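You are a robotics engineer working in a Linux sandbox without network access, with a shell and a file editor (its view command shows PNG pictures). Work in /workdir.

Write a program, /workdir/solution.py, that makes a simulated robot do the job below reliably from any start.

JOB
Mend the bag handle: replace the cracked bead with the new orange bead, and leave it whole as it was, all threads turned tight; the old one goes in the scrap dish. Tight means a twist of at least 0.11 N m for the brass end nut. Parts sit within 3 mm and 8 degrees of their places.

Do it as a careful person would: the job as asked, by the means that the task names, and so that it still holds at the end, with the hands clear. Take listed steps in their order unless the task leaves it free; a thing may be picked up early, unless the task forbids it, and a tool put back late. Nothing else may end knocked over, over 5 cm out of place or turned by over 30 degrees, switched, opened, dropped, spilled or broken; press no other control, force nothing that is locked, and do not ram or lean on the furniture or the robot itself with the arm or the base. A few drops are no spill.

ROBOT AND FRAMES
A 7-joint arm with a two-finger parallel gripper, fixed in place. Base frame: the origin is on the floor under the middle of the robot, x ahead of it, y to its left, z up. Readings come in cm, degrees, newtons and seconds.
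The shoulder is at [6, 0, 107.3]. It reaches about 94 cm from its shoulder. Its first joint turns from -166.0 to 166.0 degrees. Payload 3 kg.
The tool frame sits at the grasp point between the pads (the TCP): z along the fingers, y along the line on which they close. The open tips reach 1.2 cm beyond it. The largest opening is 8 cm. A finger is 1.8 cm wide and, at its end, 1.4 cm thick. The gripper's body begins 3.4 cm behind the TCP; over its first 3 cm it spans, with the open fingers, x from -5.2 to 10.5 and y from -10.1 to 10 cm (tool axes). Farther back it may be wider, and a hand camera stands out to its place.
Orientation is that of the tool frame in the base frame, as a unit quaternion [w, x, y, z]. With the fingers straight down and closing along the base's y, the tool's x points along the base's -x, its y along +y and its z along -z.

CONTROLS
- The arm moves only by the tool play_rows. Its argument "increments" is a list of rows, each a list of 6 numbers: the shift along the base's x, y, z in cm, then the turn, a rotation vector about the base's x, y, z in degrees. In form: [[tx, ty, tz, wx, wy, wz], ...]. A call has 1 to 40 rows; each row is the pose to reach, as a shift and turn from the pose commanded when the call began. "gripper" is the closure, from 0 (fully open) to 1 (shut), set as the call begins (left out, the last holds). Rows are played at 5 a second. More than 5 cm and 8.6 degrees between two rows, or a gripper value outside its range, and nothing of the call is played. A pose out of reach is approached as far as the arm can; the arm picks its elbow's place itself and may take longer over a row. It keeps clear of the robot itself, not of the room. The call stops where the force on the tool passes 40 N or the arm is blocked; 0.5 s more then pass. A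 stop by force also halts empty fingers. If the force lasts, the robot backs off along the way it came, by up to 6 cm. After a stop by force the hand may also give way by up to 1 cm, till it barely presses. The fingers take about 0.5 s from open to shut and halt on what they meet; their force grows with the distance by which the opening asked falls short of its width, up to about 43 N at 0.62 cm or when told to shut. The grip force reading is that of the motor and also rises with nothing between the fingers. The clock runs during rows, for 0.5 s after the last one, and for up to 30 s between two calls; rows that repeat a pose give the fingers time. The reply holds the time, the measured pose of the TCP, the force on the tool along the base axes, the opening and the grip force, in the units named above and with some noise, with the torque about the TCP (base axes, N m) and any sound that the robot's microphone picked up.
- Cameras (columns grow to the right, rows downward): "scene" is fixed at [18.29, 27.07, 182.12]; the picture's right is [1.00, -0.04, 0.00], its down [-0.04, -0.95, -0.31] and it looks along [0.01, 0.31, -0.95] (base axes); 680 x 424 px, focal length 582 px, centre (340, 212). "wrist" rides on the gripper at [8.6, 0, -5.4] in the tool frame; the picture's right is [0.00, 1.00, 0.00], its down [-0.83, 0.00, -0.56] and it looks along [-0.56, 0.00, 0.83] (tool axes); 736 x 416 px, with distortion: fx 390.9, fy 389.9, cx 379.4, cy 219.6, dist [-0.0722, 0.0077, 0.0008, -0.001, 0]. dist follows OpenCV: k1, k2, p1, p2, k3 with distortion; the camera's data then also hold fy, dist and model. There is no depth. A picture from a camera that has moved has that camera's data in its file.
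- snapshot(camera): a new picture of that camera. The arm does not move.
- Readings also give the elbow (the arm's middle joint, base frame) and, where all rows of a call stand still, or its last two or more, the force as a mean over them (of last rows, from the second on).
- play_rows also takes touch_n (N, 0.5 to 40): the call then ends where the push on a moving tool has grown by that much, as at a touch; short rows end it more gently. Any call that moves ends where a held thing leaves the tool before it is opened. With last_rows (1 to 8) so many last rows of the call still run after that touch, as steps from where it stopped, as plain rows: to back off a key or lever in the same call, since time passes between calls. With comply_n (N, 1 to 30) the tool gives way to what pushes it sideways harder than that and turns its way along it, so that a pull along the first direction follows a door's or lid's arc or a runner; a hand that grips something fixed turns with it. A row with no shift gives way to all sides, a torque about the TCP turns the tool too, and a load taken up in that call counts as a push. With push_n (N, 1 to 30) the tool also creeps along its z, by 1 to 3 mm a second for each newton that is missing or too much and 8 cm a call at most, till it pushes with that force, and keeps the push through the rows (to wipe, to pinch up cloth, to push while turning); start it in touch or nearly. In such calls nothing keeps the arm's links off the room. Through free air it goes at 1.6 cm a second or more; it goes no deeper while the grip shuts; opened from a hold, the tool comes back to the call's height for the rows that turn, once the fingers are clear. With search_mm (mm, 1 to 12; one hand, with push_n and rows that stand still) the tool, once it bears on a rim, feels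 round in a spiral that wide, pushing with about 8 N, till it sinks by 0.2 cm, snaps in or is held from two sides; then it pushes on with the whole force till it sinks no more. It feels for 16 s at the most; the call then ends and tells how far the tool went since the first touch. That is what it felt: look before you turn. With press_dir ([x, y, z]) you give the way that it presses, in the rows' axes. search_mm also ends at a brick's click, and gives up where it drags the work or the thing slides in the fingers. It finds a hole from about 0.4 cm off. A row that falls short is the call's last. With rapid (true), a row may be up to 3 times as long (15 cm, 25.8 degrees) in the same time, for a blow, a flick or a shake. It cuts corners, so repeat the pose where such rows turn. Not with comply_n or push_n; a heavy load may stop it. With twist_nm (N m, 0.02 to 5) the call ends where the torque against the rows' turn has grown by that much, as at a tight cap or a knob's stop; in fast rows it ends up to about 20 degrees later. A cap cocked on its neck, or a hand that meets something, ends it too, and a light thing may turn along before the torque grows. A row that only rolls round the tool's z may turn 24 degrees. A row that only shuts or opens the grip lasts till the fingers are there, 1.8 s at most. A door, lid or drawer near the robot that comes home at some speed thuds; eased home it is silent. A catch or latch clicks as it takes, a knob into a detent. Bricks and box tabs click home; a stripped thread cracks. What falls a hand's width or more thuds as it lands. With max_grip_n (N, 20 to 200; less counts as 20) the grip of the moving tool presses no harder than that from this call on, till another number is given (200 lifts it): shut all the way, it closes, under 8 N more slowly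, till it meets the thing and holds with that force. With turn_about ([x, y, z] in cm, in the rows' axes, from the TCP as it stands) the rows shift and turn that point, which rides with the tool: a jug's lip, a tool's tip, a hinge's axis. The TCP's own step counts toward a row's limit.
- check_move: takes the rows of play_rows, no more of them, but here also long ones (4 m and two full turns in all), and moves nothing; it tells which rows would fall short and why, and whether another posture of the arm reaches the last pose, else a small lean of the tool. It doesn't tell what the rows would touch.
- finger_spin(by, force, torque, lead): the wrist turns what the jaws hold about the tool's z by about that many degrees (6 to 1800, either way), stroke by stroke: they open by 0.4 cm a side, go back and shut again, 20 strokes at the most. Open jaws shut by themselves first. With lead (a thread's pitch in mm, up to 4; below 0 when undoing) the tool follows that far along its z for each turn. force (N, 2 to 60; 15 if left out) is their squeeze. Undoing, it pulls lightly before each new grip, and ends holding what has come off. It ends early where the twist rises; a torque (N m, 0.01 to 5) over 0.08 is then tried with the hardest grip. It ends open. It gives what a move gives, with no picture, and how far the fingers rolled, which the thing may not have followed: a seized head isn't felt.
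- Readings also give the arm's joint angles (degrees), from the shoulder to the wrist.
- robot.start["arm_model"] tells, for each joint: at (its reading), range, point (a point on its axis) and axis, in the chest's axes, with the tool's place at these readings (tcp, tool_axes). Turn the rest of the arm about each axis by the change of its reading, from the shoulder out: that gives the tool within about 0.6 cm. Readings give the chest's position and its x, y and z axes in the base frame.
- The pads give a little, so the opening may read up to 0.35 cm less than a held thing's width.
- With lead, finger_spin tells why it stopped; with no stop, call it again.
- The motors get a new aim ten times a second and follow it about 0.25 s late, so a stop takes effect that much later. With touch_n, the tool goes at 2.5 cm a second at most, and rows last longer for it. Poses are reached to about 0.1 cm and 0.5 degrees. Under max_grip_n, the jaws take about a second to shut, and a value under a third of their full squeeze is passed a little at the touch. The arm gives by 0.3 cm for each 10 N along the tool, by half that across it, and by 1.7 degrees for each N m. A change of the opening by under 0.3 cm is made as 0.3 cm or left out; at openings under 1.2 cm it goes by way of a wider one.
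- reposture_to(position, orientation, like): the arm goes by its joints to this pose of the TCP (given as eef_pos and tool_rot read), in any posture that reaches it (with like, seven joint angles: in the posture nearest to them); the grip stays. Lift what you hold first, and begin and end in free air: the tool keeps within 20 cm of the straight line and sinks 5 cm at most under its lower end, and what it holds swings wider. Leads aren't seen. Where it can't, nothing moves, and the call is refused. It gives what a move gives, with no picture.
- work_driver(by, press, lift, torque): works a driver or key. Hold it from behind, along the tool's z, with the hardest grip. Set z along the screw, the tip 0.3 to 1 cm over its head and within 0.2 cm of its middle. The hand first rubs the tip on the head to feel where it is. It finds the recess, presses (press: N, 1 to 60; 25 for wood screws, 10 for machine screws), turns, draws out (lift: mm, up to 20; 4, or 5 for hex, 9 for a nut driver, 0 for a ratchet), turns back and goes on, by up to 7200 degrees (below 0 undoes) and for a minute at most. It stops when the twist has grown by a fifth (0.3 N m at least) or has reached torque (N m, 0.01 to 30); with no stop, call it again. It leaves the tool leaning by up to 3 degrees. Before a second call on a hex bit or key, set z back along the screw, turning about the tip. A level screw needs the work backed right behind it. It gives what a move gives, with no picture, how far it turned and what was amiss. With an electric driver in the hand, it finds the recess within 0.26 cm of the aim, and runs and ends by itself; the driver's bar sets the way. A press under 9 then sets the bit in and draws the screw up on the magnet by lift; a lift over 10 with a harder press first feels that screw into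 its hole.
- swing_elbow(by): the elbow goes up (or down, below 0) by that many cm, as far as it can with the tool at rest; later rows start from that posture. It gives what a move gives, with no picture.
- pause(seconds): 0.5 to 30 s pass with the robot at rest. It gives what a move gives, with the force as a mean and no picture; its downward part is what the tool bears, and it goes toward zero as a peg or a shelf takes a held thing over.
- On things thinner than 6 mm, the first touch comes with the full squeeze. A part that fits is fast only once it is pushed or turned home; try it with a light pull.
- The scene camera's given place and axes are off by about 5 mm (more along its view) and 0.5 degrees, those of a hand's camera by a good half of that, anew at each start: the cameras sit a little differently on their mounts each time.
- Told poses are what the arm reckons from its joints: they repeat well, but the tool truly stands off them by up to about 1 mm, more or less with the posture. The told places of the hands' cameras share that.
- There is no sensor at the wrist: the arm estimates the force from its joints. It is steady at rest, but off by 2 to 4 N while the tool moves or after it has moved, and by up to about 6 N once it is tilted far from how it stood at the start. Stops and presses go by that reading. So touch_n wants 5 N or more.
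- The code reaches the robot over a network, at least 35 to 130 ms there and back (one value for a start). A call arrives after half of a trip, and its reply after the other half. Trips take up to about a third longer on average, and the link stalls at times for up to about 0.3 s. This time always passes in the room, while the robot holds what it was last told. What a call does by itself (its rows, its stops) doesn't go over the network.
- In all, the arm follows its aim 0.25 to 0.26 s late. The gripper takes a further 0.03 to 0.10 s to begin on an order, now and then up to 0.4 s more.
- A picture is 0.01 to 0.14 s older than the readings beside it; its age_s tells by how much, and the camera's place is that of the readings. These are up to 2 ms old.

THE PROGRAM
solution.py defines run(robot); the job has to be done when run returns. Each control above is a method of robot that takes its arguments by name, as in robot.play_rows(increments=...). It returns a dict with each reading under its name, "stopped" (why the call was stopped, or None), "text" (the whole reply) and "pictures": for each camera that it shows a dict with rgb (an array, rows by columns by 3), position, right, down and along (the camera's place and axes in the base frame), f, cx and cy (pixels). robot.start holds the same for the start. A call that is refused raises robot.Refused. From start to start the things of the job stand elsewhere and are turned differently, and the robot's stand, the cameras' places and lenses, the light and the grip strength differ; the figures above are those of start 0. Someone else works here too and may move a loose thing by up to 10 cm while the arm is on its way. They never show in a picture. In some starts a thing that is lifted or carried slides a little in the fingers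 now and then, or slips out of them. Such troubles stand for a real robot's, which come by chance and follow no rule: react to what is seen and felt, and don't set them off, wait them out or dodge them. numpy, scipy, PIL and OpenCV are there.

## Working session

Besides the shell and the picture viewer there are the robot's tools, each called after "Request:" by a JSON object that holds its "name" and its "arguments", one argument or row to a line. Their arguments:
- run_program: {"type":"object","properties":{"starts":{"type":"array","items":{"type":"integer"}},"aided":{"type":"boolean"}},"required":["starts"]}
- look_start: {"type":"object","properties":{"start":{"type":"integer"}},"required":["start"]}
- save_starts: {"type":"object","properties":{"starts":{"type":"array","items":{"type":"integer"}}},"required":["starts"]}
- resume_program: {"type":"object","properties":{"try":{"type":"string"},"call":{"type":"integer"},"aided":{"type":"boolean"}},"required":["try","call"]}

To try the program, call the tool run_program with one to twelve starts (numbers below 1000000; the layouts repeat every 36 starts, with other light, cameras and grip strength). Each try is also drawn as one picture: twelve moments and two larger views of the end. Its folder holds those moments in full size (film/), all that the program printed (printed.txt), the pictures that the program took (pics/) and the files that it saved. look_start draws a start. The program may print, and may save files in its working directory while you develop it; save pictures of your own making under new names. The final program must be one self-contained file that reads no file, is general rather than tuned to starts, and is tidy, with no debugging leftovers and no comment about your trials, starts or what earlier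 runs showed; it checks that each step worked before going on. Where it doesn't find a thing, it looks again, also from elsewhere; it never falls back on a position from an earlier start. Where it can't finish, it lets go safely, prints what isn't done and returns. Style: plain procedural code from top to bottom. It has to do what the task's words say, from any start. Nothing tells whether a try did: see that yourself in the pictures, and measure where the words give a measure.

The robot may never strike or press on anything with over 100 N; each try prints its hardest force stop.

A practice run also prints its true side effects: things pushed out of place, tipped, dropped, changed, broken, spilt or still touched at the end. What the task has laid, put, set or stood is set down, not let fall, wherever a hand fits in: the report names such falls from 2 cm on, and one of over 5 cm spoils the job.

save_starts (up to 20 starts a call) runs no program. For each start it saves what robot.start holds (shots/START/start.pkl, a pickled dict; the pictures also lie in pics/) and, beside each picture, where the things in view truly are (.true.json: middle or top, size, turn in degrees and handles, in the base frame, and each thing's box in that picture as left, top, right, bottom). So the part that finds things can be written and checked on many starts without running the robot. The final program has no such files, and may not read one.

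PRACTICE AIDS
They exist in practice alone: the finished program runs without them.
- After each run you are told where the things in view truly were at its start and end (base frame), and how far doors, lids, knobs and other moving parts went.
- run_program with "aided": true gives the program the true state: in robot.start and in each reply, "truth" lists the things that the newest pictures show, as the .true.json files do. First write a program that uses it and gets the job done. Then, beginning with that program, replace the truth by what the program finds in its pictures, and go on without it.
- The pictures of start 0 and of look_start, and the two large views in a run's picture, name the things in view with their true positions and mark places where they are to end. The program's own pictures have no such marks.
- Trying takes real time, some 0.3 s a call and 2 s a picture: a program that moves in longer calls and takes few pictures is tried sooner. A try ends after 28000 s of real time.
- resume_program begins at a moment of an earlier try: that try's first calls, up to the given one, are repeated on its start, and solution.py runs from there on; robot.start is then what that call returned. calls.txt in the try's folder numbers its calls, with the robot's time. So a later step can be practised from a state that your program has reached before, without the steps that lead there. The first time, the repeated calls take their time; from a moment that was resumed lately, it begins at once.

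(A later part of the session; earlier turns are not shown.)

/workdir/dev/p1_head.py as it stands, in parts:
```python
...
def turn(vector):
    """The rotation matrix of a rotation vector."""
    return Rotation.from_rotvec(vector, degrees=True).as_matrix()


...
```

View /workdir/tmp/c.png

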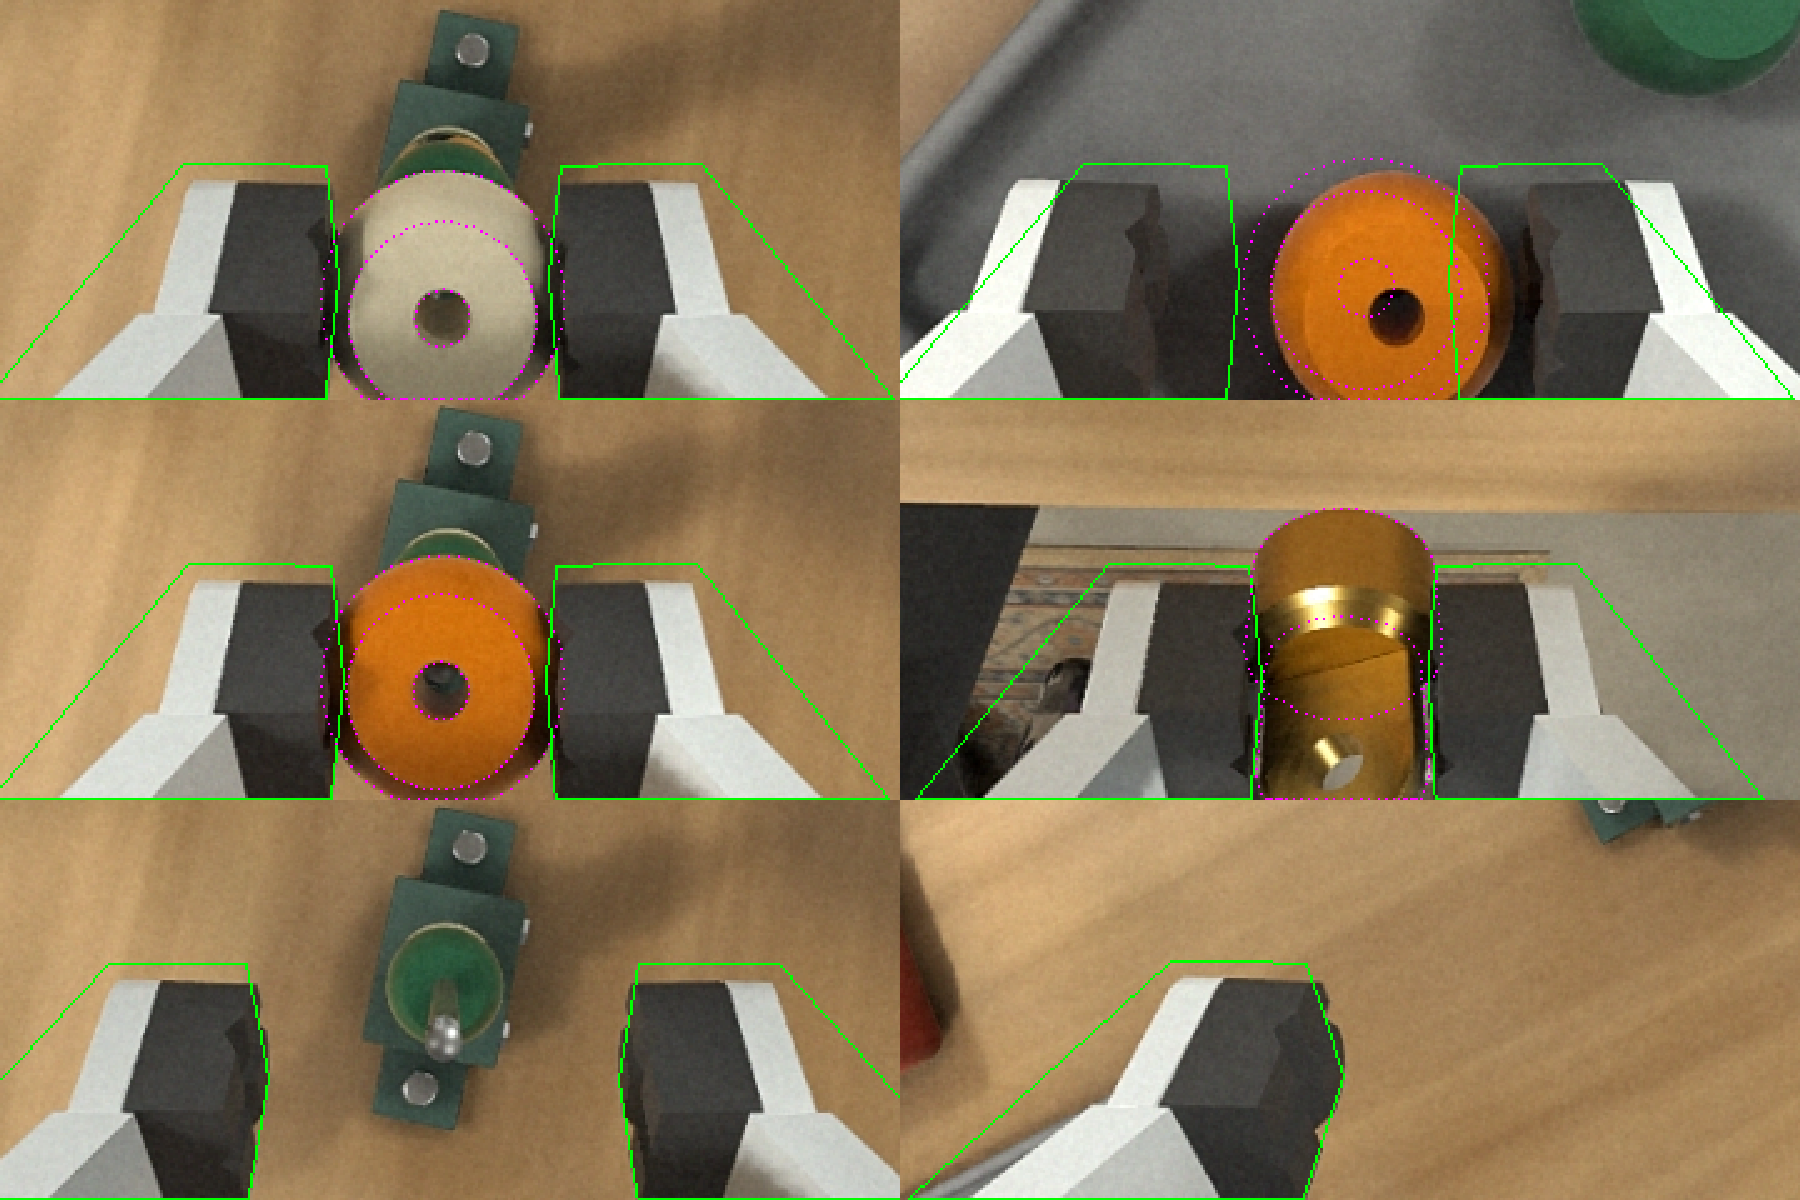

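Request:
{"name": "run_program", "arguments": {
  "starts": [0,1],
  "aided": true
}}

```text
start 0: the program ran to its end; ended at 365 s after 125 calls; force stops 0; side effects: handle bead is still touched; picture: runs/016_start0/film.png
truly, at the start (base frame, cm): cream bead middle [40.5, 65.0, 78.3], turned 0.0 degrees; green bead middle [40.5, 65.0, 80.5], turned 0.0 degrees; orange bead middle [8.0, 58.5, 75.6], turned 0.0 degrees; green bead middle [40.5, 65.0, 84.9], turned 0.0 degrees; cream bead middle [40.5, 65.0, 87.1], turned 0.0 degrees; brass end nut middle [40.5, 65.0, 89.8], turned 0.0 degrees; cracked bead middle [40.5, 65.0, 82.7], turned 0.0 degrees; scrap dish top [7.5, 72.5, 74.5], turned 0.0 degrees
truly, at the end (base frame, cm): green bead middle [40.5, 65.0, 80.5], turned 0.0 degrees; orange bead middle [40.5, 64.9, 89.2], turned -10.0 degrees; green bead middle [37.3, 64.3, 92.0], turned -18.0 degrees; cream bead middle [12.5, 55.1, 75.6], turned 37.0 degrees; handle rod middle [40.5, 65.0, 81.7], turned 0.0 degrees; cracked bead middle [6.9, 71.7, 75.6], turned 44.0 degrees; scrap dish top [7.5, 72.6, 74.5], turned 0.0 degrees; bead tray middle [12.5, 57.5, 74.5], turned 0.0 degrees; repair slip middle [49.5, 88.0, 74.0], turned 7.0 degrees; scrap dish middle [7.5, 72.6, 75.3], turned 0.0 degrees; clutch bag middle [46.4, 100.6, 81.6], turned -12.0 degrees; bag handle leaflet middle [5.6, 91.5, 87.3], turned 0.0 degrees
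= spot_parts green [12.27 59.86 75.6 ] 1.50 -> [[12.27 59.86 75.5 ]]
  = measure_part shape [12.27 59.86 75.6 ] [0. 0. 1.] [1, 0.02, 0.10] -> [[12.27 59.9  75.59], [-0.  0.  1.], 0.64]
  #120 play_r 3  t356 [12.2  59.79 78.88] F [-1.1 -0.9  0.1] gap 3.36 q [  75   35    7  116 -126   16  -43]  joints allow a turn about the tool's z of: [210.0, -220.0]
  #121 play_r 6 {'touch_n': 9} t358 [12.19 59.78 76.24] F [-1.6 -1.6  0.5] gap 3.36 q [  74   39    8  115 -129   18  -40]  joints allow a turn about the tool's z of: [210.0, -220.0]
  #122 play_r 3 {'gripper': 1.0, 'max_grip_n': 25} t360 [12.18 59.78 76.23] F [-1.7 -1.7  0.5] gap 2.35 q [  74   39    8  115 -129   18  -40]  mean force: [-1.63, -1.68, 0.46] | joints allow a turn about the tool's z of: [210.0, -220.0]
  = grip green [12.27 59.9  75.59] -> None
    held [-0.29  0.02  0.59] axis lean 39.3 side 0.3
  #123 play_r 10  t362 [12.15 59.78 92.59] F [-1.1 -2.   0.4] gap 2.35 q [ 78  16   1 126 -93  10 -76]  joints allow a turn about the tool's z of: [190.0, -130.0]
> thread 3 
  #124 play_r 10  t365 [37.03 64.29 92.63] F [-0.3 -1.1 -2.3] gap 2.35 q [ 71  32  -3 101 -56  38 -80]  joints allow a turn about the tool's z of: [260.0, -130.0]
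  #125 snap wrist [('green b', [40.5, 65.0, 80.5], 0), ('orange ', [40.5, 64.9, 89.2], 0), ('green b', [37.3, 64.3, 92.0], 0), ('handle ', [40.5, 65.0, 81.7], 0), ('scrap d', [7.5, 72.6, 74.5], None), ('bead tr', [12.5, 57.5, 74.5], 0), ('repair ', [49.5, 88.0, 74.0], 0), ('scrap d', [7.5, 72.6, 75.3], 0), ('clutch ', [46.4, 100.6, 81.6], 0), ('bag han', [5.6, 91.5, 87.3], 0)]
  > sight_held  
    = measure_part shape [37.18 64.3  91.99] [0. 0. 1.] [0.30, 0.30, 8] -> [[37.1  64.34 92.03], [0.   0.01 1.  ], 0.72]
    held [-0.32 -0.04  0.51] axis lean 39.5 side 0.1
  = measure_stack [40.3  65.02 73.98] 3 -> [[40.28 64.83 73.98], 0.33]
  SETBACK thread the beads on the rod could not be made out
Traceback (most recent call last):
  File "solution.py", line 989, in run
    try: _run(_Proxy(robot))
         ~~~~^^^^^^^^^^^^^^^
  File "solution.py", line 926, in run
    thread(hand, site, level)
    ~~~~~~^^^^^^^^^^^^^^^^^^^
  File "solution.py", line 950, in g
    try: r = f(*a, **k)
             ~^^^^^^^^^
  File "solution.py", line 840, in thread
    rod = rod_place(bare_of_held(hand, pic), site, level)
  File "solution.py", line 815, in rod_place
    raise Setback("the beads on the rod could not be made out")
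<run_path>.Setback: the beads on the rod could not be made out

start 1: the program ran to its end; ended at 214 s after 34 calls; force stops 0; side effects: handle end is still touched; picture: runs/016_start1/film.png
truly, at the start (base frame, cm): cream bead middle [35.5, 60.0, 78.3], turned 0.0 degrees; green bead middle [35.5, 60.0, 80.5], turned 0.0 degrees; orange bead middle [3.0, 53.5, 75.6], turned 0.0 degrees; green bead middle [35.5, 60.0, 84.9], turned 0.0 degrees; cream bead middle [35.5, 60.0, 87.1], turned 0.0 degrees; handle rod middle [35.5, 60.0, 81.7], turned 0.0 degrees; brass end nut middle [35.5, 60.0, 89.8], turned 0.0 degrees; cracked bead middle [35.5, 60.0, 82.7], turned 0.0 degrees; scrap dish top [15.5, 65.4, 74.5], turned -5.0 degrees; bead tray middle [7.5, 52.5, 74.5], turned 0.0 degrees
truly, at the end (base frame, cm): cream bead middle [35.5, 60.0, 78.3], turned 0.0 degrees; green bead middle [35.5, 60.0, 80.5], turned 0.0 degrees; orange bead middle [3.0, 53.5, 75.6], turned 0.0 degrees; green bead middle [35.5, 60.0, 84.9], turned 0.0 degrees; cream bead middle [35.5, 60.0, 87.1], turned 1.0 degrees; handle rod middle [35.5, 60.0, 81.7], turned 0.0 degrees; brass end nut middle [7.1, 43.4, 94.4], turned -159.0 degrees; cracked bead middle [35.5, 60.0, 82.7], turned 0.0 degrees; scrap dish top [15.5, 65.4, 74.5], turned -5.0 degrees; bead tray middle [7.5, 52.5, 74.5], turned 0.0 degrees; scrap dish middle [15.5, 65.4, 75.3], turned -5.0 degrees
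.03 89.56] -> None
    held [ 0.   -0.    1.43] axis lean 0.9 side -0.5
  #30 play_r 4  t206 [35.53 59.99 92.71] F [ 1.2 -0.1 -0.7] gap 1.86 q [  18   46   56   97  -42   61 -196]  joints allow a turn about the tool's z of: [340.0, -20.0]
  #31 swing_  {'by': 20} t207 [35.47 60.04 92.66] F [ 1.4 -0.1 -0.3] gap 1.86 q [  36   34   32   98  -20   54 -208]  out of reach, approached as far as the arm can: row 1
> park  
  > find_box tray 
    #32 play_r 18  t212 [15.06 47.99 94.05] F [ 0.  -0.9 -1.3] gap 1.86 q [ 51   1  28 139  -1  40 -63]  joints allow a turn about the tool's z of: [180.0, -140.0]
    #33 play_r 8  t214 [ 7.14 43.41 94.64] F [ 1.1  1.2 -1.2] gap 1.86 q [ 54  -9  35 148   8  40  -6]  joints allow a turn about the tool's z of: [140.0, -210.0]
    #34 snap wrist [('cream b', [35.5, 60.0, 78.3], 0), ('green b', [35.5, 60.0, 80.5], 0), ('orange ', [3.0, 53.5, 75.6], 0), ('green b', [35.5, 60.0, 84.9], 0), ('cream b', [35.5, 60.0, 87.1], 0), ('handle ', [35.5, 60.0, 81.7], 0), ('brass e', [7.1, 43.4, 94.4], 1), ('cracked', [35.5, 60.0, 82.7], 0), ('scrap d', [15.5, 65.4, 74.5], None), ('bead tr', [7.5, 52.5, 74.5], 0), ('scrap d', [15.5, 65.4, 75.3], 0)]
    = spot_box tray [ 7.34 52.31 74.  ] 30 -> [[ 7.54 52.51 74.  ], 0, 0.85]
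    = spot_box dish [ 7.34 52.31 74.  ] 30 -> [[11.54 51.31 74.  ], 90, 0.31]
    = spot_parts orange [ 2.95 53.35 75.6 ] 2 -> [[ 2.95 53.15 75.5 ]]
    = measure_part shape [ 2.95 53.15 75.6 ] [0. 0. 1.] [1, 0.02, 0.10] -> [[ 3.02 53.36 75.6 ], [-0. -0.  1.], 0.94]
    = take_stock [ 7.34 52.31 74.  ] -> {'tray', 'orange'}
  = find_box  -> {}
  > sight_held  
    = measure_part shape [ 7.14 43.4  93.21] [ 0.01 -0.01  1.  ] [0.20, 0.20, 3] -> [[ 7.44 43.48 93.28], [ 0.02 -0.    1.  ], 0.30]
    SETBACK sight_held the held part could not be made out
  SETBACK park the held part could not be made out
Traceback (most recent call last):
  File "solution.py", line 989, in run
    try: _run(_Proxy(robot))
         ~~~~^^^^^^^^^^^^^^^
  File "solution.py", line 918, in run
    park(hand, site)
    ~~~~^^^^^^^^^^^^
  File "solution.py", line 950, in g
    try: r = f(*a, **k)
             ~^^^^^^^^^
  File "solution.py", line 772, in park
    sight_held(hand, pic)
    ~~~~~~~~~~^^^^^^^^^^^
  File "solution.py", line 950, in g
    try: r = f(*a, **k)
             ~^^^^^^^^^
  File "solution.py", line 670, in sight_held
    raise Setback("the held part could not be made out")
<run_path>.Setback: the held part could not be made out
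```

```bash
cd /workdir; cat > tmp/log.sh <<'E'
#!/bin/sh
# log.sh RUN [from] [to]
sed -e 's/ *|* *joints allow a turn[^]]*\]//' -e 's/mean force: \[[^]]*\]//' -e 's/\(snap [a-z]*\) \[.*/\1/' -e 's/shape //' -e 's/  */ /g' /workdir/runs/$1/printed.txt | awk -v a="#${2:-1} " -v b="#${3:-99999} " 'index($0,a){p=1} p{print} index($0,b){exit}' | cut -c1-${W:-260}
E
chmod +x tmp/log.sh; tmp/log.sh 016_start0 1 112
```

```text
 #1 snap scene
 = spot_handle [ 6. 0. 107.3] 90 -> [[40.8 66. 74. ], 0.76]
 #2 play_r 13 t4 [ 34.7 54.42 104.97] F [-0.4 -0.4 -0.2] gap 7.99 q [ 44 13 20 105 -5 62 3]
 #3 snap wrist
 = spot_handle [40.8 66. 74. ] 8 -> [[40.27 65.47 74. ], 0.85]
 = measure_stack [40.27 65.47 74. ] 5 -> [[40.31 64.93 74. ], 0.92]
 #4 play_r 13 t7 [38.91 62.35 96.15] F [-1.7 -2.1 0.1] gap 7.99 q [57 34 6 87 -4 60 93]
 #5 snap wrist
 #6 play_r 18 t12 [38.92 62.27 96.1 ] F [-0.3 -1.3 -0.7] gap 7.99 q [ 39 37 29 86 -20 62 -39]
 #7 play_r 5 t13 [38.91 62.24 96.11] F [ 0.2 -0.6 -0.7] gap 7.99 q [ 36 39 34 86 -23 63 -67]
 #8 snap wrist
 #9 play_r 13 t16 [37.04 58.75 98.07] F [ 1.8 -2.1 -2.8] gap 7.99 q [ 44 21 26 113 -75 46 -71]
 #10 snap wrist
 #11 play_r 6 t18 [40.26 64.94 95.06] F [ 0.8 -1.3 -1.5] gap 7.99 q [ 47 40 27 85 -54 63 -76]
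 #12 snap wrist
 #13 play_r 19 t23 [39.44 63.17 95.14] F [-0.9 -0.1 0.7] gap 7.99 q [ 45 38 23 84 -16 61 9]
 #14 snap wrist
 = calibrate [{}, {}, {}, {}, {}, {}] [40.31 64.93 74. ] -> [[40.3 65.02 73.98], [ 0.1 0.02 -0.33 0.02 0.11 -0.09], 0.91]
> find_box tray 
 #15 snap scene
 = spot_box tray [40.3 65.02 73.98] 55 -> [[12.5 58.22 74. ], 0, 0.88]
 #16 play_r 18 t28 [15.09 56.35 94.76] F [-0.1 -1.6 -0.9] gap 7.99 q [ 54 20 38 117 -50 65 -51]
 #17 play_r 8 t30 [ 5.68 53.66 94.56] F [-0.1 -2.2 -0.5] gap 7.99 q [ 57 8 42 136 -77 46 -55]
 #18 snap wrist
 = spot_box tray [12.5 58.22 74. ] 30 -> [[12.3 57.42 74. ], 0, 0.91]
 = spot_box dish [12.5 58.22 74. ] 30 -> [[ 7.5 72.42 74. ], 0, 0.67]
 = take_stock [12.5 58.22 74. ] -> {'dish', 'tray'}
= find_box -> {}
> find_part orange 
 #19 play_r 2 t32 [ 5.56 52.89 94.63] F [ 2.4 -1.9 -1.2] gap 7.99 q [ 57 7 42 137 -76 46 -55]
 #20 snap wrist
 = spot_box tray [12.3 57.42 74. ] 30 -> [[12.3 57.42 74. ], 0, 0.91]
 = spot_box dish [12.3 57.42 74. ] 30 -> [[ 7.5 72.42 74. ], 0, 0.67]
 = take_stock [12.3 57.42 74. ] -> {'dish', 'tray'}
 = spot_parts orange [12.3 57.42 74. ] 25 -> [[ 7.9 58.62 75.5 ]]
 = measure_part [ 7.9 58.62 75.6 ] [0. 0. 1.] [1, 0.02, 0.10] -> [[ 7.8 58.45 75.6 ], [ 0. -0. 1.], 0.80]
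= find_part -> [ 7.8 58.45 75.6 ]
> unscrew 
 #21 play_r 2 {'gripper': 0.575} t33 [ 5.56 52.89 94.64] F [ 2.5 -2. -1.2] gap 3.36 q [ 57 7 42 137 -76 46 -55] 
 #22 play_r 18 t38 [30.5 61.62 93.9 ] F [-0.5 -0.4 -1.3] gap 3.36 q [ 48 37 28 87 -24 72 -21]
 #23 play_r 8 t40 [40.36 65.02 93.66] F [ 0.2 -1.3 0.4] gap 3.36 q [ 47 43 22 77 -16 62 8]
 #24 play_r 4 t41 [40.27 65. 91.18] F [-0.1 -2.2 0. ] gap 3.36 q [ 47 45 21 78 -17 60 8]
 #25 play_r 4 t42 [40.29 65.02 89.66] F [-1.1 -0.9 -0.2] gap 3.36 q [ 47 46 20 78 -18 59 9]
 #26 finger {'by': -1800, 'lead': -0.8, 'force': 15} t106 [40.37 65.11 89.98] F [ 0.8 -0.9 -1.5] gap 3.12 q [ 31 55 46 75 -41 67 -191] | fingers rolled: -930.0 | strokes: 6
 #27 finger {'by': -1800, 'lead': -0.8, 'force': 15} t178 [40.38 65.01 90.35] F [-0.2 -0.6 0.2] gap 3.07 q [ 32 54 45 76 -40 66 -191] | fingers rolled: -900.0 | strokes: 6
 #28 finger {'by': -1800, 'lead': -0.8, 'force': 15} t208 [40.32 65.04 91. ] F [-0.8 -1.4 -1.6] gap 1.9 q [ 32 53 45 76 -40 66 -192] STOP it has come off its thread and is still held fingers rolled: -360.0 | strokes: 3 | stopped: it has come off its thread and
 #29 play_r 3 {'gripper': 1.0, 'max_grip_n': 25} t209 [40.32 65.04 90.98] F [-0.8 -1.4 -1.6] gap 1.87 q [ 32 53 45 76 -40 66 -192] 
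 = grip nut [40.34 65.03 89.55] -> None
 held [-0. 0. 1.43] axis lean -0.3 side 0.8
 #30 play_r 4 t210 [40.33 65.01 92.64] F [-1.9 -2. -0.4] gap 1.87 q [ 31 52 46 76 -39 68 -192]
 #31 swing_ {'by': 20} t212 [40.33 65.02 92.72] F [-0.6 -0.5 -0.1] gap 1.87 q [ 48 44 20 77 -17 62 -202] out of reach, approached as far as the arm can: row 1
> park 
 > find_box tray 
 #32 play_r 18 t216 [18.57 52.64 94.1 ] F [-1.6 -1.2 -1.2] gap 1.87 q [ 68 9 9 128 -2 43 -53]
 #33 play_r 7 t218 [11.38 48.55 94.6 ] F [ 0.2 -0.9 -0.1] gap 1.87 q [ 72 1 12 138 0 42 0]
 #34 snap wrist
 = spot_box tray [12.3 57.42 74. ] 30 -> [[12.3 57.62 74. ], 0, 0.82]
 = spot_box dish [12.3 57.42 74. ] 30 -> [[16.3 56.42 74. ], 90, 0.30]
 = spot_parts orange [ 7.8 58.45 75.6 ] 2 -> [[ 7.8 58.45 75.5 ]]
 = measure_part [ 7.8 58.45 75.6 ] [0. 0. 1.] [1, 0.02, 0.10] -> [[ 7.84 58.48 75.6 ], [-0. -0. 1.], 0.93]
 = take_stock [12.3 57.42 74. ] -> {'orange', 'tray'}
 = find_box -> {}
 > sight_held 
 = measure_part [11.38 48.54 93.17] [-0.01 0.01 1. ] [0.20, 0.20, 3] -> [[11.26 48.37 92.91], [-0.01 -0.01 1. ], 0.90]
 held [0.18 0.1 1.69] axis lean 1.1 side 0.3
 > set_down [[17.3 60.02 74. ], [17.3 55.22 74. ]] [[ 0.02 0. -1. ]] arr(393, 4) 
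 > roomiest [[[17.45 60.21 76.18], R(-101,1.1)], [[17.33 60.26 76.18], R(-71,1.1)], [[17.53 60.11 76.18], R(-131,1.1)], [[17.21 60.24 76.18], R(-41,1.1)], [[17.54 59.99 76.18], R(-161,1.1)], [[17.45 55.41 76.18], R(-101,1.1)]] 2.90 arr(393, 4) 
 #35 check every row is in reach
 = roomiest -> [[17.21 55.44 76.18], R(-41,1.1)]
 #36 play_r 9 t221 [17.17 55.45 92.58] F [-2.7 0.1 -0.8] gap 1.87 q [ 70 15 9 123 -4 44 -57]
 #37 play_r 8 t223 [17.17 55.44 78.98] F [-0.5 -0.7 -1.9] gap 1.87 q [ 73 31 6 122 -8 28 -54]
 #38 play_r 6 {'touch_n': 8} t225 [17.21 55.48 76.39] F [-0.3 0.3 -0.3] gap 1.87 q [ 73 35 5 121 -9 26 -54] STOP stopped in row 6: the force on the tool changed by as much as was asked; the commanded pose now lies on the row's line, as far along as the tool go
 #39 play_r 2 {'gripper': 0.6375} t227 [17.2 55.48 76.39] F [-0.4 0.4 -0.7] gap 2.88 q [ 73 35 5 121 -9 26 -54] 
 #40 play_r 6 t228 [17.23 55.45 80.68] F [-1.4 0.4 -0.9] gap 2.88 q [ 72 29 7 123 -8 30 -55]
> pull_off 4 
 #41 play_r 2 {'gripper': 0.5} t229 [17.23 55.44 80.67] F [-1.4 0.4 -0.9] gap 3.96 q [ 72 29 7 123 -8 30 -55] 
 #42 play_r 7 t231 [17.18 55.43 92.57] F [ 0.1 -2.3 1.7] gap 3.96 q [ 69 15 10 123 -5 44 -57]
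 #43 play_r 14 t235 [36.98 64.27 92.58] F [ 0.4 -0.9 -1.6] gap 3.96 q [ 75 32 -7 102 -64 38 -72]
 #44 snap wrist
 = is_on_rod 4 -> True
 = measure_stack [40.3 65.02 73.98] 5 -> [[40.3 65.01 73.98], 0.97]
 #45 play_r 4 t236 [40.14 64.99 92.6 ] F [ 0.9 -3. -2.1] gap 3.96 q [ 72 35 -7 98 -63 36 -75]
 #46 play_r 4 t238 [40.09 64.97 89.28] F [ 1.7 -1.9 -0.1] gap 3.96 q [ 72 38 -7 97 -65 35 -73]
 #47 play_r 4 t239 [40.05 64.96 87.75] F [ 1.8 -1.7 -1. ] gap 3.96 q [ 74 40 -9 96 -65 34 -71]
 #48 play_r 3 {'gripper': 1.0, 'max_grip_n': 25} t241 [40.05 64.96 87.75] F [ 1.9 -1.8 -1. ] gap 2.38 q [ 74 40 -9 96 -65 34 -71] 
 = grip cream [40.3 65.01 87.1 ] -> None
 held [-0.28 0. 0.64] axis lean 45.1 side 0.2
 #49 play_r 8 t243 [40.06 64.92 92.58] F [-0.3 -1. -2.2] gap 2.38 q [ 73 35 -8 98 -62 36 -76]
= pull_off -> True
> park 
 > find_box tray 
 #50 play_r 14 t247 [ 5.52 53.12 94.58] F [ 0.6 -1.3 -1.3] gap 2.38 q [ 91 5 7 137 -74 42 -56]
 #51 snap wrist
 = spot_box tray [12.3 57.62 74. ] 30 -> [[12.3 57.42 74. ], 0, 0.77]
 = spot_box dish [12.3 57.62 74. ] 30 -> [[ 7.5 72.42 74. ], 0, 0.67]
 = spot_parts orange [ 7.84 58.48 75.6 ] 2 -> [[ 7.84 58.48 75.5 ]]
 = measure_part [ 7.84 58.48 75.6 ] [0. 0. 1.] [1, 0.02, 0.10] -> [[ 7.81 58.42 75.6 ], [ 0. -0. 1.], 0.79]
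 = spot_parts nut [17.31 55.25 74.71] 2 -> [[17.11 55.45 75.5 ]]
 = measure_part [17.11 55.45 74.5 ] [0. 0. 1.] [1, 0.02, 0.10] -> [[17.11 55.37 74.5 ], [0. 0. 1.], 0.50]
 = take_stock [12.3 57.62 74. ] -> {'orange', 'dish', 'nut', 'tray'}
 = find_box -> {}
 > sight_held 
 = measure_part [ 5.73 53.26 93.93] [0.01 0. 1. ] [0.30, 0.30, 8] -> [[ 5.75 53.33 93.97], [0.01 0.01 1. ], 0.88]
 held [-0.21 -0.05 0.65] axis lean 45.3 side -0.1
 > set_down [[12.3 59.82 74. ], [12.3 55.02 74. ]] [[ 0.71 -0. -0.7 ]] arr(394, 4) 
 > roomiest [[[12.07 59.6 76.21], R(34,45.3)], [[12.02 59.67 76.21], R(19,45.3)], [[12.14 59.55 76.21], R(49,45.3)], [[11.99 59.75 76.21], R(4,45.3)], [[12.21 59.52 76.21], R(64,45.3)], [[11.99 59.83 76.21], R(-11,45.3)]] 3.40 arr(394, 4) 
 #52 check every row is in reach
 = roomiest -> [[12.14 54.75 76.21], R(49,45.3)]
 #53 play_r 4 t249 [12.11 54.72 92.56] F [ 0.5 -2.1 -1. ] gap 2.38 q [ 83 9 1 136 -100 24 -53]
 #54 play_r 8 t251 [12.18 54.74 79.1 ] F [-0.3 -0.1 -0.6] gap 2.38 q [ 86 28 0 128 -120 29 -29]
 #55 play_r 7 {'touch_n': 8} t253 [12.19 54.81 76.26] F [-0.7 -1.5 -0.2] gap 2.38 q [ 87 33 -1 126 -123 30 -24] STOP stopped in row 7: the force on the tool changed by as much as was asked; the commanded pose now lies on the row's line, as far along as the too
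 #56 play_r 2 {'gripper': 0.575} t254 [12.19 54.81 76.26] F [-0.8 -1.5 -0.5] gap 3.38 q [ 87 33 -1 126 -123 30 -24] 
 #57 play_r 6 t256 [12.13 54.75 80.72] F [-0.8 -1. -2.4] gap 3.38 q [ 87 26 -2 129 -118 28 -30]
> pull_off 3 
 #58 play_r 2 {'gripper': 0.5} t258 [12.13 54.75 80.71] F [-0.7 -0.9 -2.4] gap 3.98 q [ 87 26 -2 129 -118 28 -30] 
 #59 play_r 7 t260 [12.18 54.65 92.54] F [-0.5 -1.3 -1.7] gap 3.98 q [ 86 9 -2 136 -99 24 -53]
 #60 play_r 10 t262 [36.96 64.32 92.62] F [-0.3 -2.4 -1.8] gap 3.98 q [ 75 32 -7 102 -64 38 -72]
 #61 snap wrist
 = is_on_rod 3 -> True
 = measure_stack [40.3 65.02 73.98] 4 -> [[40.26 64.98 73.98], 0.78]
 #62 play_r 4 t264 [39.99 65.01 92.61] F [ 0.9 -1.8 -2.4] gap 3.98 q [ 72 35 -7 98 -63 36 -76]
 #63 play_r 5 t265 [40.12 64.89 87.06] F [ 0.6 -2.7 -2.7] gap 3.98 q [ 74 41 -10 97 -66 33 -70]
 #64 play_r 4 t267 [40.04 64.97 85.52] F [ 1.4 -1.7 -0.7] gap 3.98 q [ 74 42 -10 96 -66 32 -69]
 #65 play_r 3 {'gripper': 1.0, 'max_grip_n': 25} t269 [40.01 64.95 85.51] F [ 0.1 -1.1 -2.2] gap 2.38 q [ 74 42 -10 96 -66 32 -69] 
 = grip green [40.26 64.98 84.9 ] -> None
 held [-0.25 0.03 0.61] axis lean 44.6 side -0.3
 #66 play_r 12 t272 [40. 64.93 92.57] F [-1.3 -2.1 -1.9] gap 2.38 q [ 73 35 -7 98 -62 36 -76]
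= pull_off -> True
> park 
 > find_box tray 
 #67 play_r 14 t275 [ 5.53 52.84 94.69] F [ 0.3 -3.3 -1. ] gap 2.38 q [ 91 5 8 137 -74 43 -56]
 #68 snap wrist
 = spot_box tray [12.3 57.42 74. ] 30 -> [[12.3 57.42 74. ], 0, 0.76]
 = spot_box dish [12.3 57.42 74. ] 30 -> [[ 7.5 72.42 74. ], 0, 0.66]
 = spot_parts orange [ 7.81 58.42 75.6 ] 2 -> [[ 7.81 58.42 75.5 ]]
 = measure_part [ 7.81 58.42 75.6 ] [0. 0. 1.] [1, 0.02, 0.10] -> [[ 7.81 58.43 75.6 ], [ 0. -0. 1.], 0.79]
 = spot_parts nut [17.11 55.37 74.5 ] 2 -> [[17.11 55.37 75.5 ]]
 = measure_part [17.11 55.37 74.5 ] [0. 0. 1.] [1, 0.02, 0.10] -> [[17.11 55.38 74.5 ], [0. 0. 1.], 0.52]
 = spot_parts cream [12.36 55.08 75.65] 2 -> [[12.36 55.08 75.5 ]]
 = measure_part [12.36 55.08 75.6 ] [0. 0. 1.] [1, 0.02, 0.10] -> [[12.3 55.04 75.6 ], [0. 0. 1.], 0.88]
 = take_stock [12.3 57.42 74. ] -> {'orange', 'cream', 'dish', 'nut', 'tray'}
 = find_box -> {}
 > sight_held 
 = measure_part [ 5.76 52.96 94.08] [-0.02 0. 1. ] [0.30, 0.30, 8] -> [[ 5.8 53.09 94.13], [-0.01 0. 1. ], 0.77]
 held [-0.14 -0.06 0.65] axis lean 44.6 side -0.0
 > set_down [[12.3 59.82 74. ], [17.3 59.82 74. ]] [[ 0.7 -0. -0.71]] arr(395, 4) 
 > roomiest [[[12.05 59.57 76.16], R(34,44.6)], [[11.99 59.64 76.16], R(19,44.6)], [[12.12 59.51 76.16], R(49,44.6)], [[11.96 59.73 76.16], R(4,44.6)], [[12.2 59.47 76.16], R(64,44.6)], [[11.94 59.82 76.16], R(-11,44.6)]] 3.40 arr(395, 4) 
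 #69 check every row is in reach
 = roomiest -> [[12.12 59.51 76.16], R(49,44.6)]
 #70 play_r 5 t278 [12.13 59.55 92.55] F [-1.2 -1.1 -1.7] gap 2.38 q [ 88 15 -4 127 -92 23 -61]
 #71 play_r 8 t280 [12.12 59.49 78.97] F [-0.4 -1.6 -1.1] gap 2.38 q [ 87 33 -2 120 -113 26 -36]
 #72 play_r 6 {'touch_n': 8} t282 [12.12 59.58 76.2 ] F [-0.6 -1.6 3.1] gap 2.38 q [ 88 38 -2 117 -116 27 -32]
 #73 play_r 2 {'gripper': 0.575} t284 [12.1 59.58 76.2 ] F [-0.6 -1.4 -1. ] gap 3.36 q [ 88 38 -2 117 -116 27 -32] 
 #74 play_r 6 t285 [12.13 59.47 80.44] F [ 0.7 -1.3 -0.2] gap 3.36 q [ 88 31 -2 121 -112 26 -37]
> pull_off 2 
 #75 play_r 2 {'gripper': 0.5} t286 [12.13 59.48 80.44] F [-0.5 -0.5 -1.7] gap 3.96 q [ 88 31 -2 121 -111 26 -37] 
 #76 play_r 8 t289 [12.12 59.42 92.64] F [-0.2 -0.5 -0.2] gap 3.96 q [ 86 15 -2 128 -92 24 -60]
 #77 play_r 10 t292 [37.03 64.4 92.58] F [ 0.4 -1.8 -1.2] gap 3.96 q [ 75 32 -7 102 -63 38 -73]
 #78 snap wrist
 = is_on_rod 2 -> True
 = measure_stack [40.3 65.02 73.98] 3 -> [[40.28 65. 73.98], 0.79]
 #79 play_r 4 t293 [40.05 64.9 92.63] F [ 0.7 -1.9 -2.1] gap 3.96 q [ 72 35 -7 98 -63 36 -76]
 #80 play_r 7 t295 [40.03 64.95 84.82] F [-1. -2. -1.7] gap 3.96 q [ 75 43 -10 95 -67 32 -68]
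 #81 play_r 4 t296 [40.03 64.99 83.32] F [ 0.1 -2.7 -1.6] gap 3.96 q [ 75 45 -11 94 -67 32 -66]
 #82 play_r 3 {'gripper': 1.0, 'max_grip_n': 25} t298 [40.02 64.96 83.33] F [-0.2 -2.2 -1.5] gap 2.38 q [ 75 45 -11 94 -67 32 -66] 
 = grip cracked [40.28 65. 82.7 ] -> None
 held [-0.26 0.01 0.63] axis lean 45.2 side 0.0
 #83 play_r 15 t302 [40.09 64.95 92.63] F [ 0.5 -2.2 -2.5] gap 2.38 q [ 73 35 -8 98 -62 36 -76]
= pull_off -> True
> scrap 
 > find_box dish 
 #84 play_r 15 t306 [ 1.06 67.29 94.57] F [ 0.1 -0.9 -1.9] gap 2.38 q [ 94 25 6 109 -69 44 -68]
 #85 snap wrist
 = spot_box tray [ 7.5 72.42 74. ] 30 -> [[12.3 57.42 74. ], 0, 0.69]
 = spot_box dish [ 7.5 72.42 74. ] 30 -> [[ 7.3 72.22 74. ], 0, 0.77]
 = spot_parts orange [ 7.81 58.43 75.6 ] 2 -> [[ 7.81 58.43 75.5 ]]
 = measure_part [ 7.81 58.43 75.6 ] [0. 0. 1.] [1, 0.02, 0.10] -> [[ 7.79 58.45 75.6 ], [ 0. -0. 1.], 0.78]
 = spot_parts nut [17.11 55.38 74.5 ] 2 -> [[17.11 55.38 75.5 ]]
 = measure_part [17.11 55.38 74.5 ] [0. 0. 1.] [1, 0.02, 0.10] -> [[17.09 55.42 74.5 ], [-0. -0. 1.], 0.67]
 = spot_parts cream [12.3 55.04 75.6 ] 2 -> [[12.3 55.04 75.5 ]]
 = measure_part [12.3 55.04 75.6 ] [0. 0. 1.] [1, 0.02, 0.10] -> [[12.28 55.05 75.6 ], [0. 0. 1.], 0.90]
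 = spot_parts green [12.31 59.89 75.64] 2 -> [[12.31 59.89 75.5 ]]
 = measure_part [12.31 59.89 75.6 ] [0. 0. 1.] [1, 0.02, 0.10] -> [[12.24 59.85 75.6 ], [-0. 0. 1.], 0.74]
 = take_stock [ 7.5 72.42 74. ] -> {'orange', 'green', 'cream', 'dish', 'nut', 'tray'}
 = find_box -> {}
 > sight_held 
 = measure_part [ 1.27 67.44 93.94] [0. 0. 1.] [0.30, 0.30, 8] -> [[ 1.27 67.55 93.99], [0.01 0. 1. ], 0.81]
 held [-0.18 -0.07 0.64] axis lean 45.4 side 0.2
 = tall_things -> arr(119, 4)
 > set_down [[ 7.3 72.22 74. ]] [[ 0.71 0. -0.7 ], [ 0.54 0. -0.84], [ 0.37 0. -0.93]] arr(515, 4) 
 > roomiest [[[ 7.09 71.96 76.18], R(39,45.4)], [[ 7.03 72.02 76.18], R(24,45.4)], [[ 7.16 71.91 76.18], R(54,45.4)], [[ 6.99 72.1 76.18], R(9,45.4)], [[ 7.25 71.89 76.18], R(69,45.4)], [[ 6.97 72.19 76.18], R(-6,45.4)]] 3.40 arr(515, 4) 
 #86 check every row is in reach
 = roomiest -> [[ 7.32 72.12 76.53], R(54,22.0)]
 #87 play_r 6 t308 [ 7.33 72.1 92.62] F [-0.6 -1.1 0.5] gap 2.38 q [ 75 34 17 99 -38 36 -117]
 #88 play_r 8 t311 [ 7.35 72.14 79.32] F [-1.3 -1.1 0.2] gap 2.38 q [ 79 48 11 94 -48 27 -108]
 #89 play_r 6 {'touch_n': 8} t313 [ 7.33 72.18 76.57] F [ 0.2 -1.3 3.4] gap 2.38 q [ 80 51 9 93 -49 24 -105]
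 #90 play_r 2 {'gripper': 0.575} t314 [ 7.32 72.17 76.38] F [ 0.3 -1.2 0. ] gap 3.36 q [ 80 52 9 93 -49 25 -105] 
 #91 play_r 6 t316 [ 7.37 72.13 81.02] F [-0.6 -2.1 -0.4] gap 3.36 q [ 80 46 11 96 -46 27 -109]
> pick_up orange 
 #92 play_r 2 {'gripper': 0.575} t317 [ 7.37 72.12 81. ] F [-0.7 -2. -0.4] gap 3.36 q [ 80 46 11 96 -46 27 -109] 
 > find_part orange 
 #93 play_r 7 t319 [ 7.37 72.05 92.59] F [-1.3 -1.2 -0.6] gap 3.36 q [ 75 34 18 99 -39 36 -117]
 #94 play_r 8 t321 [ 1.53 53.58 94.7 ] F [-1.3 -1.5 -1. ] gap 3.36 q [ 91 6 11 136 -74 42 -56]
 #95 snap wrist
 = spot_box tray [ 7.79 58.45 75.6 ] 30 -> [[12.19 57.45 74. ], 0, 0.88]
 = spot_box dish [ 7.79 58.45 75.6 ] 30 -> [[ 7.39 72.45 74. ], 0, 0.71]
 = spot_parts orange [ 7.79 58.45 75.6 ] 2 -> [[ 7.79 58.45 75.5 ]]
 = measure_part [ 7.79 58.45 75.6 ] [0. 0. 1.] [1, 0.02, 0.10] -> [[ 7.82 58.41 75.6 ], [ 0. -0. 1.], 0.77]
 = spot_parts nut [17.09 55.42 74.5 ] 2 -> [[17.09 55.42 75.5 ]]
 = measure_part [17.09 55.42 74.5 ] [0. 0. 1.] [1, 0.02, 0.10] -> [[17.12 55.38 74.5 ], [0. 0. 1.], 0.48]
 = spot_parts cream [12.28 55.05 75.6 ] 2 -> [[12.28 55.05 75.5 ]]
 = measure_part [12.28 55.05 75.6 ] [0. 0. 1.] [1, 0.02, 0.10] -> [[12.31 55.03 75.6 ], [0. 0. 1.], 0.81]
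 = spot_parts green [12.24 59.85 75.6 ] 2 -> [[12.44 59.85 75.5 ]]
 = measure_part [12.44 59.85 75.6 ] [0. 0. 1.] [1, 0.02, 0.10] -> [[12.28 59.84 75.6 ], [-0. 0. 1.], 0.70]
 = spot_parts cracked [ 7.31 72.28 75.91] 2 -> [[ 6.71 71.88 75.5 ]]
 = measure_part [ 6.71 71.88 75.6 ] [0. 0. 1.] [1, 0.02, 0.10] -> [[ 6.73 71.55 75.6 ], [ 0. -0. 1.], 0.87]
 = take_stock [ 7.79 58.45 75.6 ] -> {'green', 'orange', 'cream', 'cracked', 'dish', 'tray'}
 = find_part -> [ 7.82 58.41 75.6 ]
 > roomiest [[[ 7.65 58.28 76.24], R(38,45.0)], [[ 7.63 58.33 76.24], R(23,45.0)], [[ 7.69 58.24 76.24], R(53,45.0)], [[ 7.61 58.38 76.24], R(8,45.0)], [[ 7.74 58.21 76.24], R(68,45.0)], [[ 7.61 58.44 76.24], R(-7,45.0)]] 3.40 arr(396, 4) 
 #96 check every row is in reach
 = roomiest -> [[ 7.63 58.33 76.24], R(23,45.0)]
 #97 play_r 4 t323 [ 7.65 58.35 92.51] F [ 1.6 -1.2 -1.5] gap 3.36 q [ 92 17 6 124 -68 49 -55]
 #98 play_r 7 t325 [ 7.68 58.32 80.77] F [-0.1 -0.8 -2.3] gap 3.36 q [ 92 32 4 119 -79 46 -41]
 #99 snap wrist
 = spot_parts orange [ 7.82 58.41 75.6 ] 1.50 -> [[ 7.82 58.41 75.5 ]]
 = measure_part [ 7.82 58.41 75.6 ] [0. 0. 1.] [1, 0.02, 0.10] -> [[ 7.83 58.45 75.61], [ 0. -0. 1.], 0.76]
 #100 play_r 3 t327 [ 7.6 58.32 78.83] F [-0.1 -3. -1.8] gap 3.36 q [ 92 35 4 118 -80 45 -39]
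 #101 play_r 6 {'touch_n': 9} t329 [ 7.66 58.4 76.28] F [ 0.2 -2. -0.8] gap 3.36 q [ 94 38 2 116 -82 44 -36]
 #102 play_r 3 {'gripper': 1.0, 'max_grip_n': 25} t330 [ 7.66 58.39 76.28] F [ 0.2 -2.1 -0.7] gap 2.28 q [ 94 38 2 116 -82 44 -36] 
 = grip orange [ 7.83 58.45 75.61] -> None
 held [-0.35 0.01 0.6 ] axis lean 45.3 side -0.1
 #103 play_r 10 t333 [ 7.6 58.39 92.59] F [ 0.3 -1.4 -1. ] gap 2.28 q [ 91 17 7 124 -68 49 -54]
> thread 2 
 #104 play_r 11 t336 [37.02 64.32 92.58] F [-0.5 -1.4 -2.1] gap 2.28 q [ 72 32 -4 102 -65 39 -72]
 #105 snap wrist
 > sight_held 
 = measure_part [37.19 64.34 91.91] [0.01 0. 1. ] [0.30, 0.30, 8] -> [[37.2 64.39 91.63], [ 0.01 -0. 1. ], 0.80]
 held [-0.54 -0.03 0.8 ] axis lean 45.4 side 0.3
 = measure_stack [40.3 65.02 73.98] 2 -> [[40.25 64.97 73.98], 0.78]
 #106 play_r 5 t338 [40.05 64.92 92.7 ] F [-0.9 -1.7 -1.9] gap 2.28 q [ 70 34 -4 98 -65 37 -75]
 #107 play_r 2 t339 [40.12 64.98 92.16] F [ 1.3 -1.9 -1.4] gap 2.28 q [ 70 35 -4 98 -65 38 -74]
 #108 play_r 2 t340 [39.99 64.89 91.39] F [-0.4 -3.3 -1.3] gap 2.28 q [ 70 36 -4 98 -66 37 -73]
 #109 play_r 7 {'touch_n': 7} t342 [40.15 64.9 90.11] F [0. 0.6 0.1] gap 2.28 q [ 70 37 -5 97 -67 36 -72] STOP stopped in row 7: the force on the tool changed by as much as was asked; the commanded pose now lies on the row's line, as far along as the tool got 
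 #110 play_r 18 {'touch_n': 12} t343 [40.16 64.92 90.11] F [-0.5 -2.2 1.3] gap 2.28 q [ 70 37 -4 97 -67 36 -72] STOP stopped in row 3: the force on the tool changed by as much as was asked; the commanded pose now lies on the row's line, as far along as the too
 #111 play_r 2 {'gripper': 0.5} t344 [40.16 64.92 90.1 ] F [-0.4 -2. -0.2] gap 3.96 q [ 70 37 -4 97 -67 36 -72] 
 #112 play_r 3 t346 [40.12 64.92 92.57] F [-0.1 -2.8 -2.9] gap 3.96 q [ 70 35 -4 98 -65 38 -75]
```

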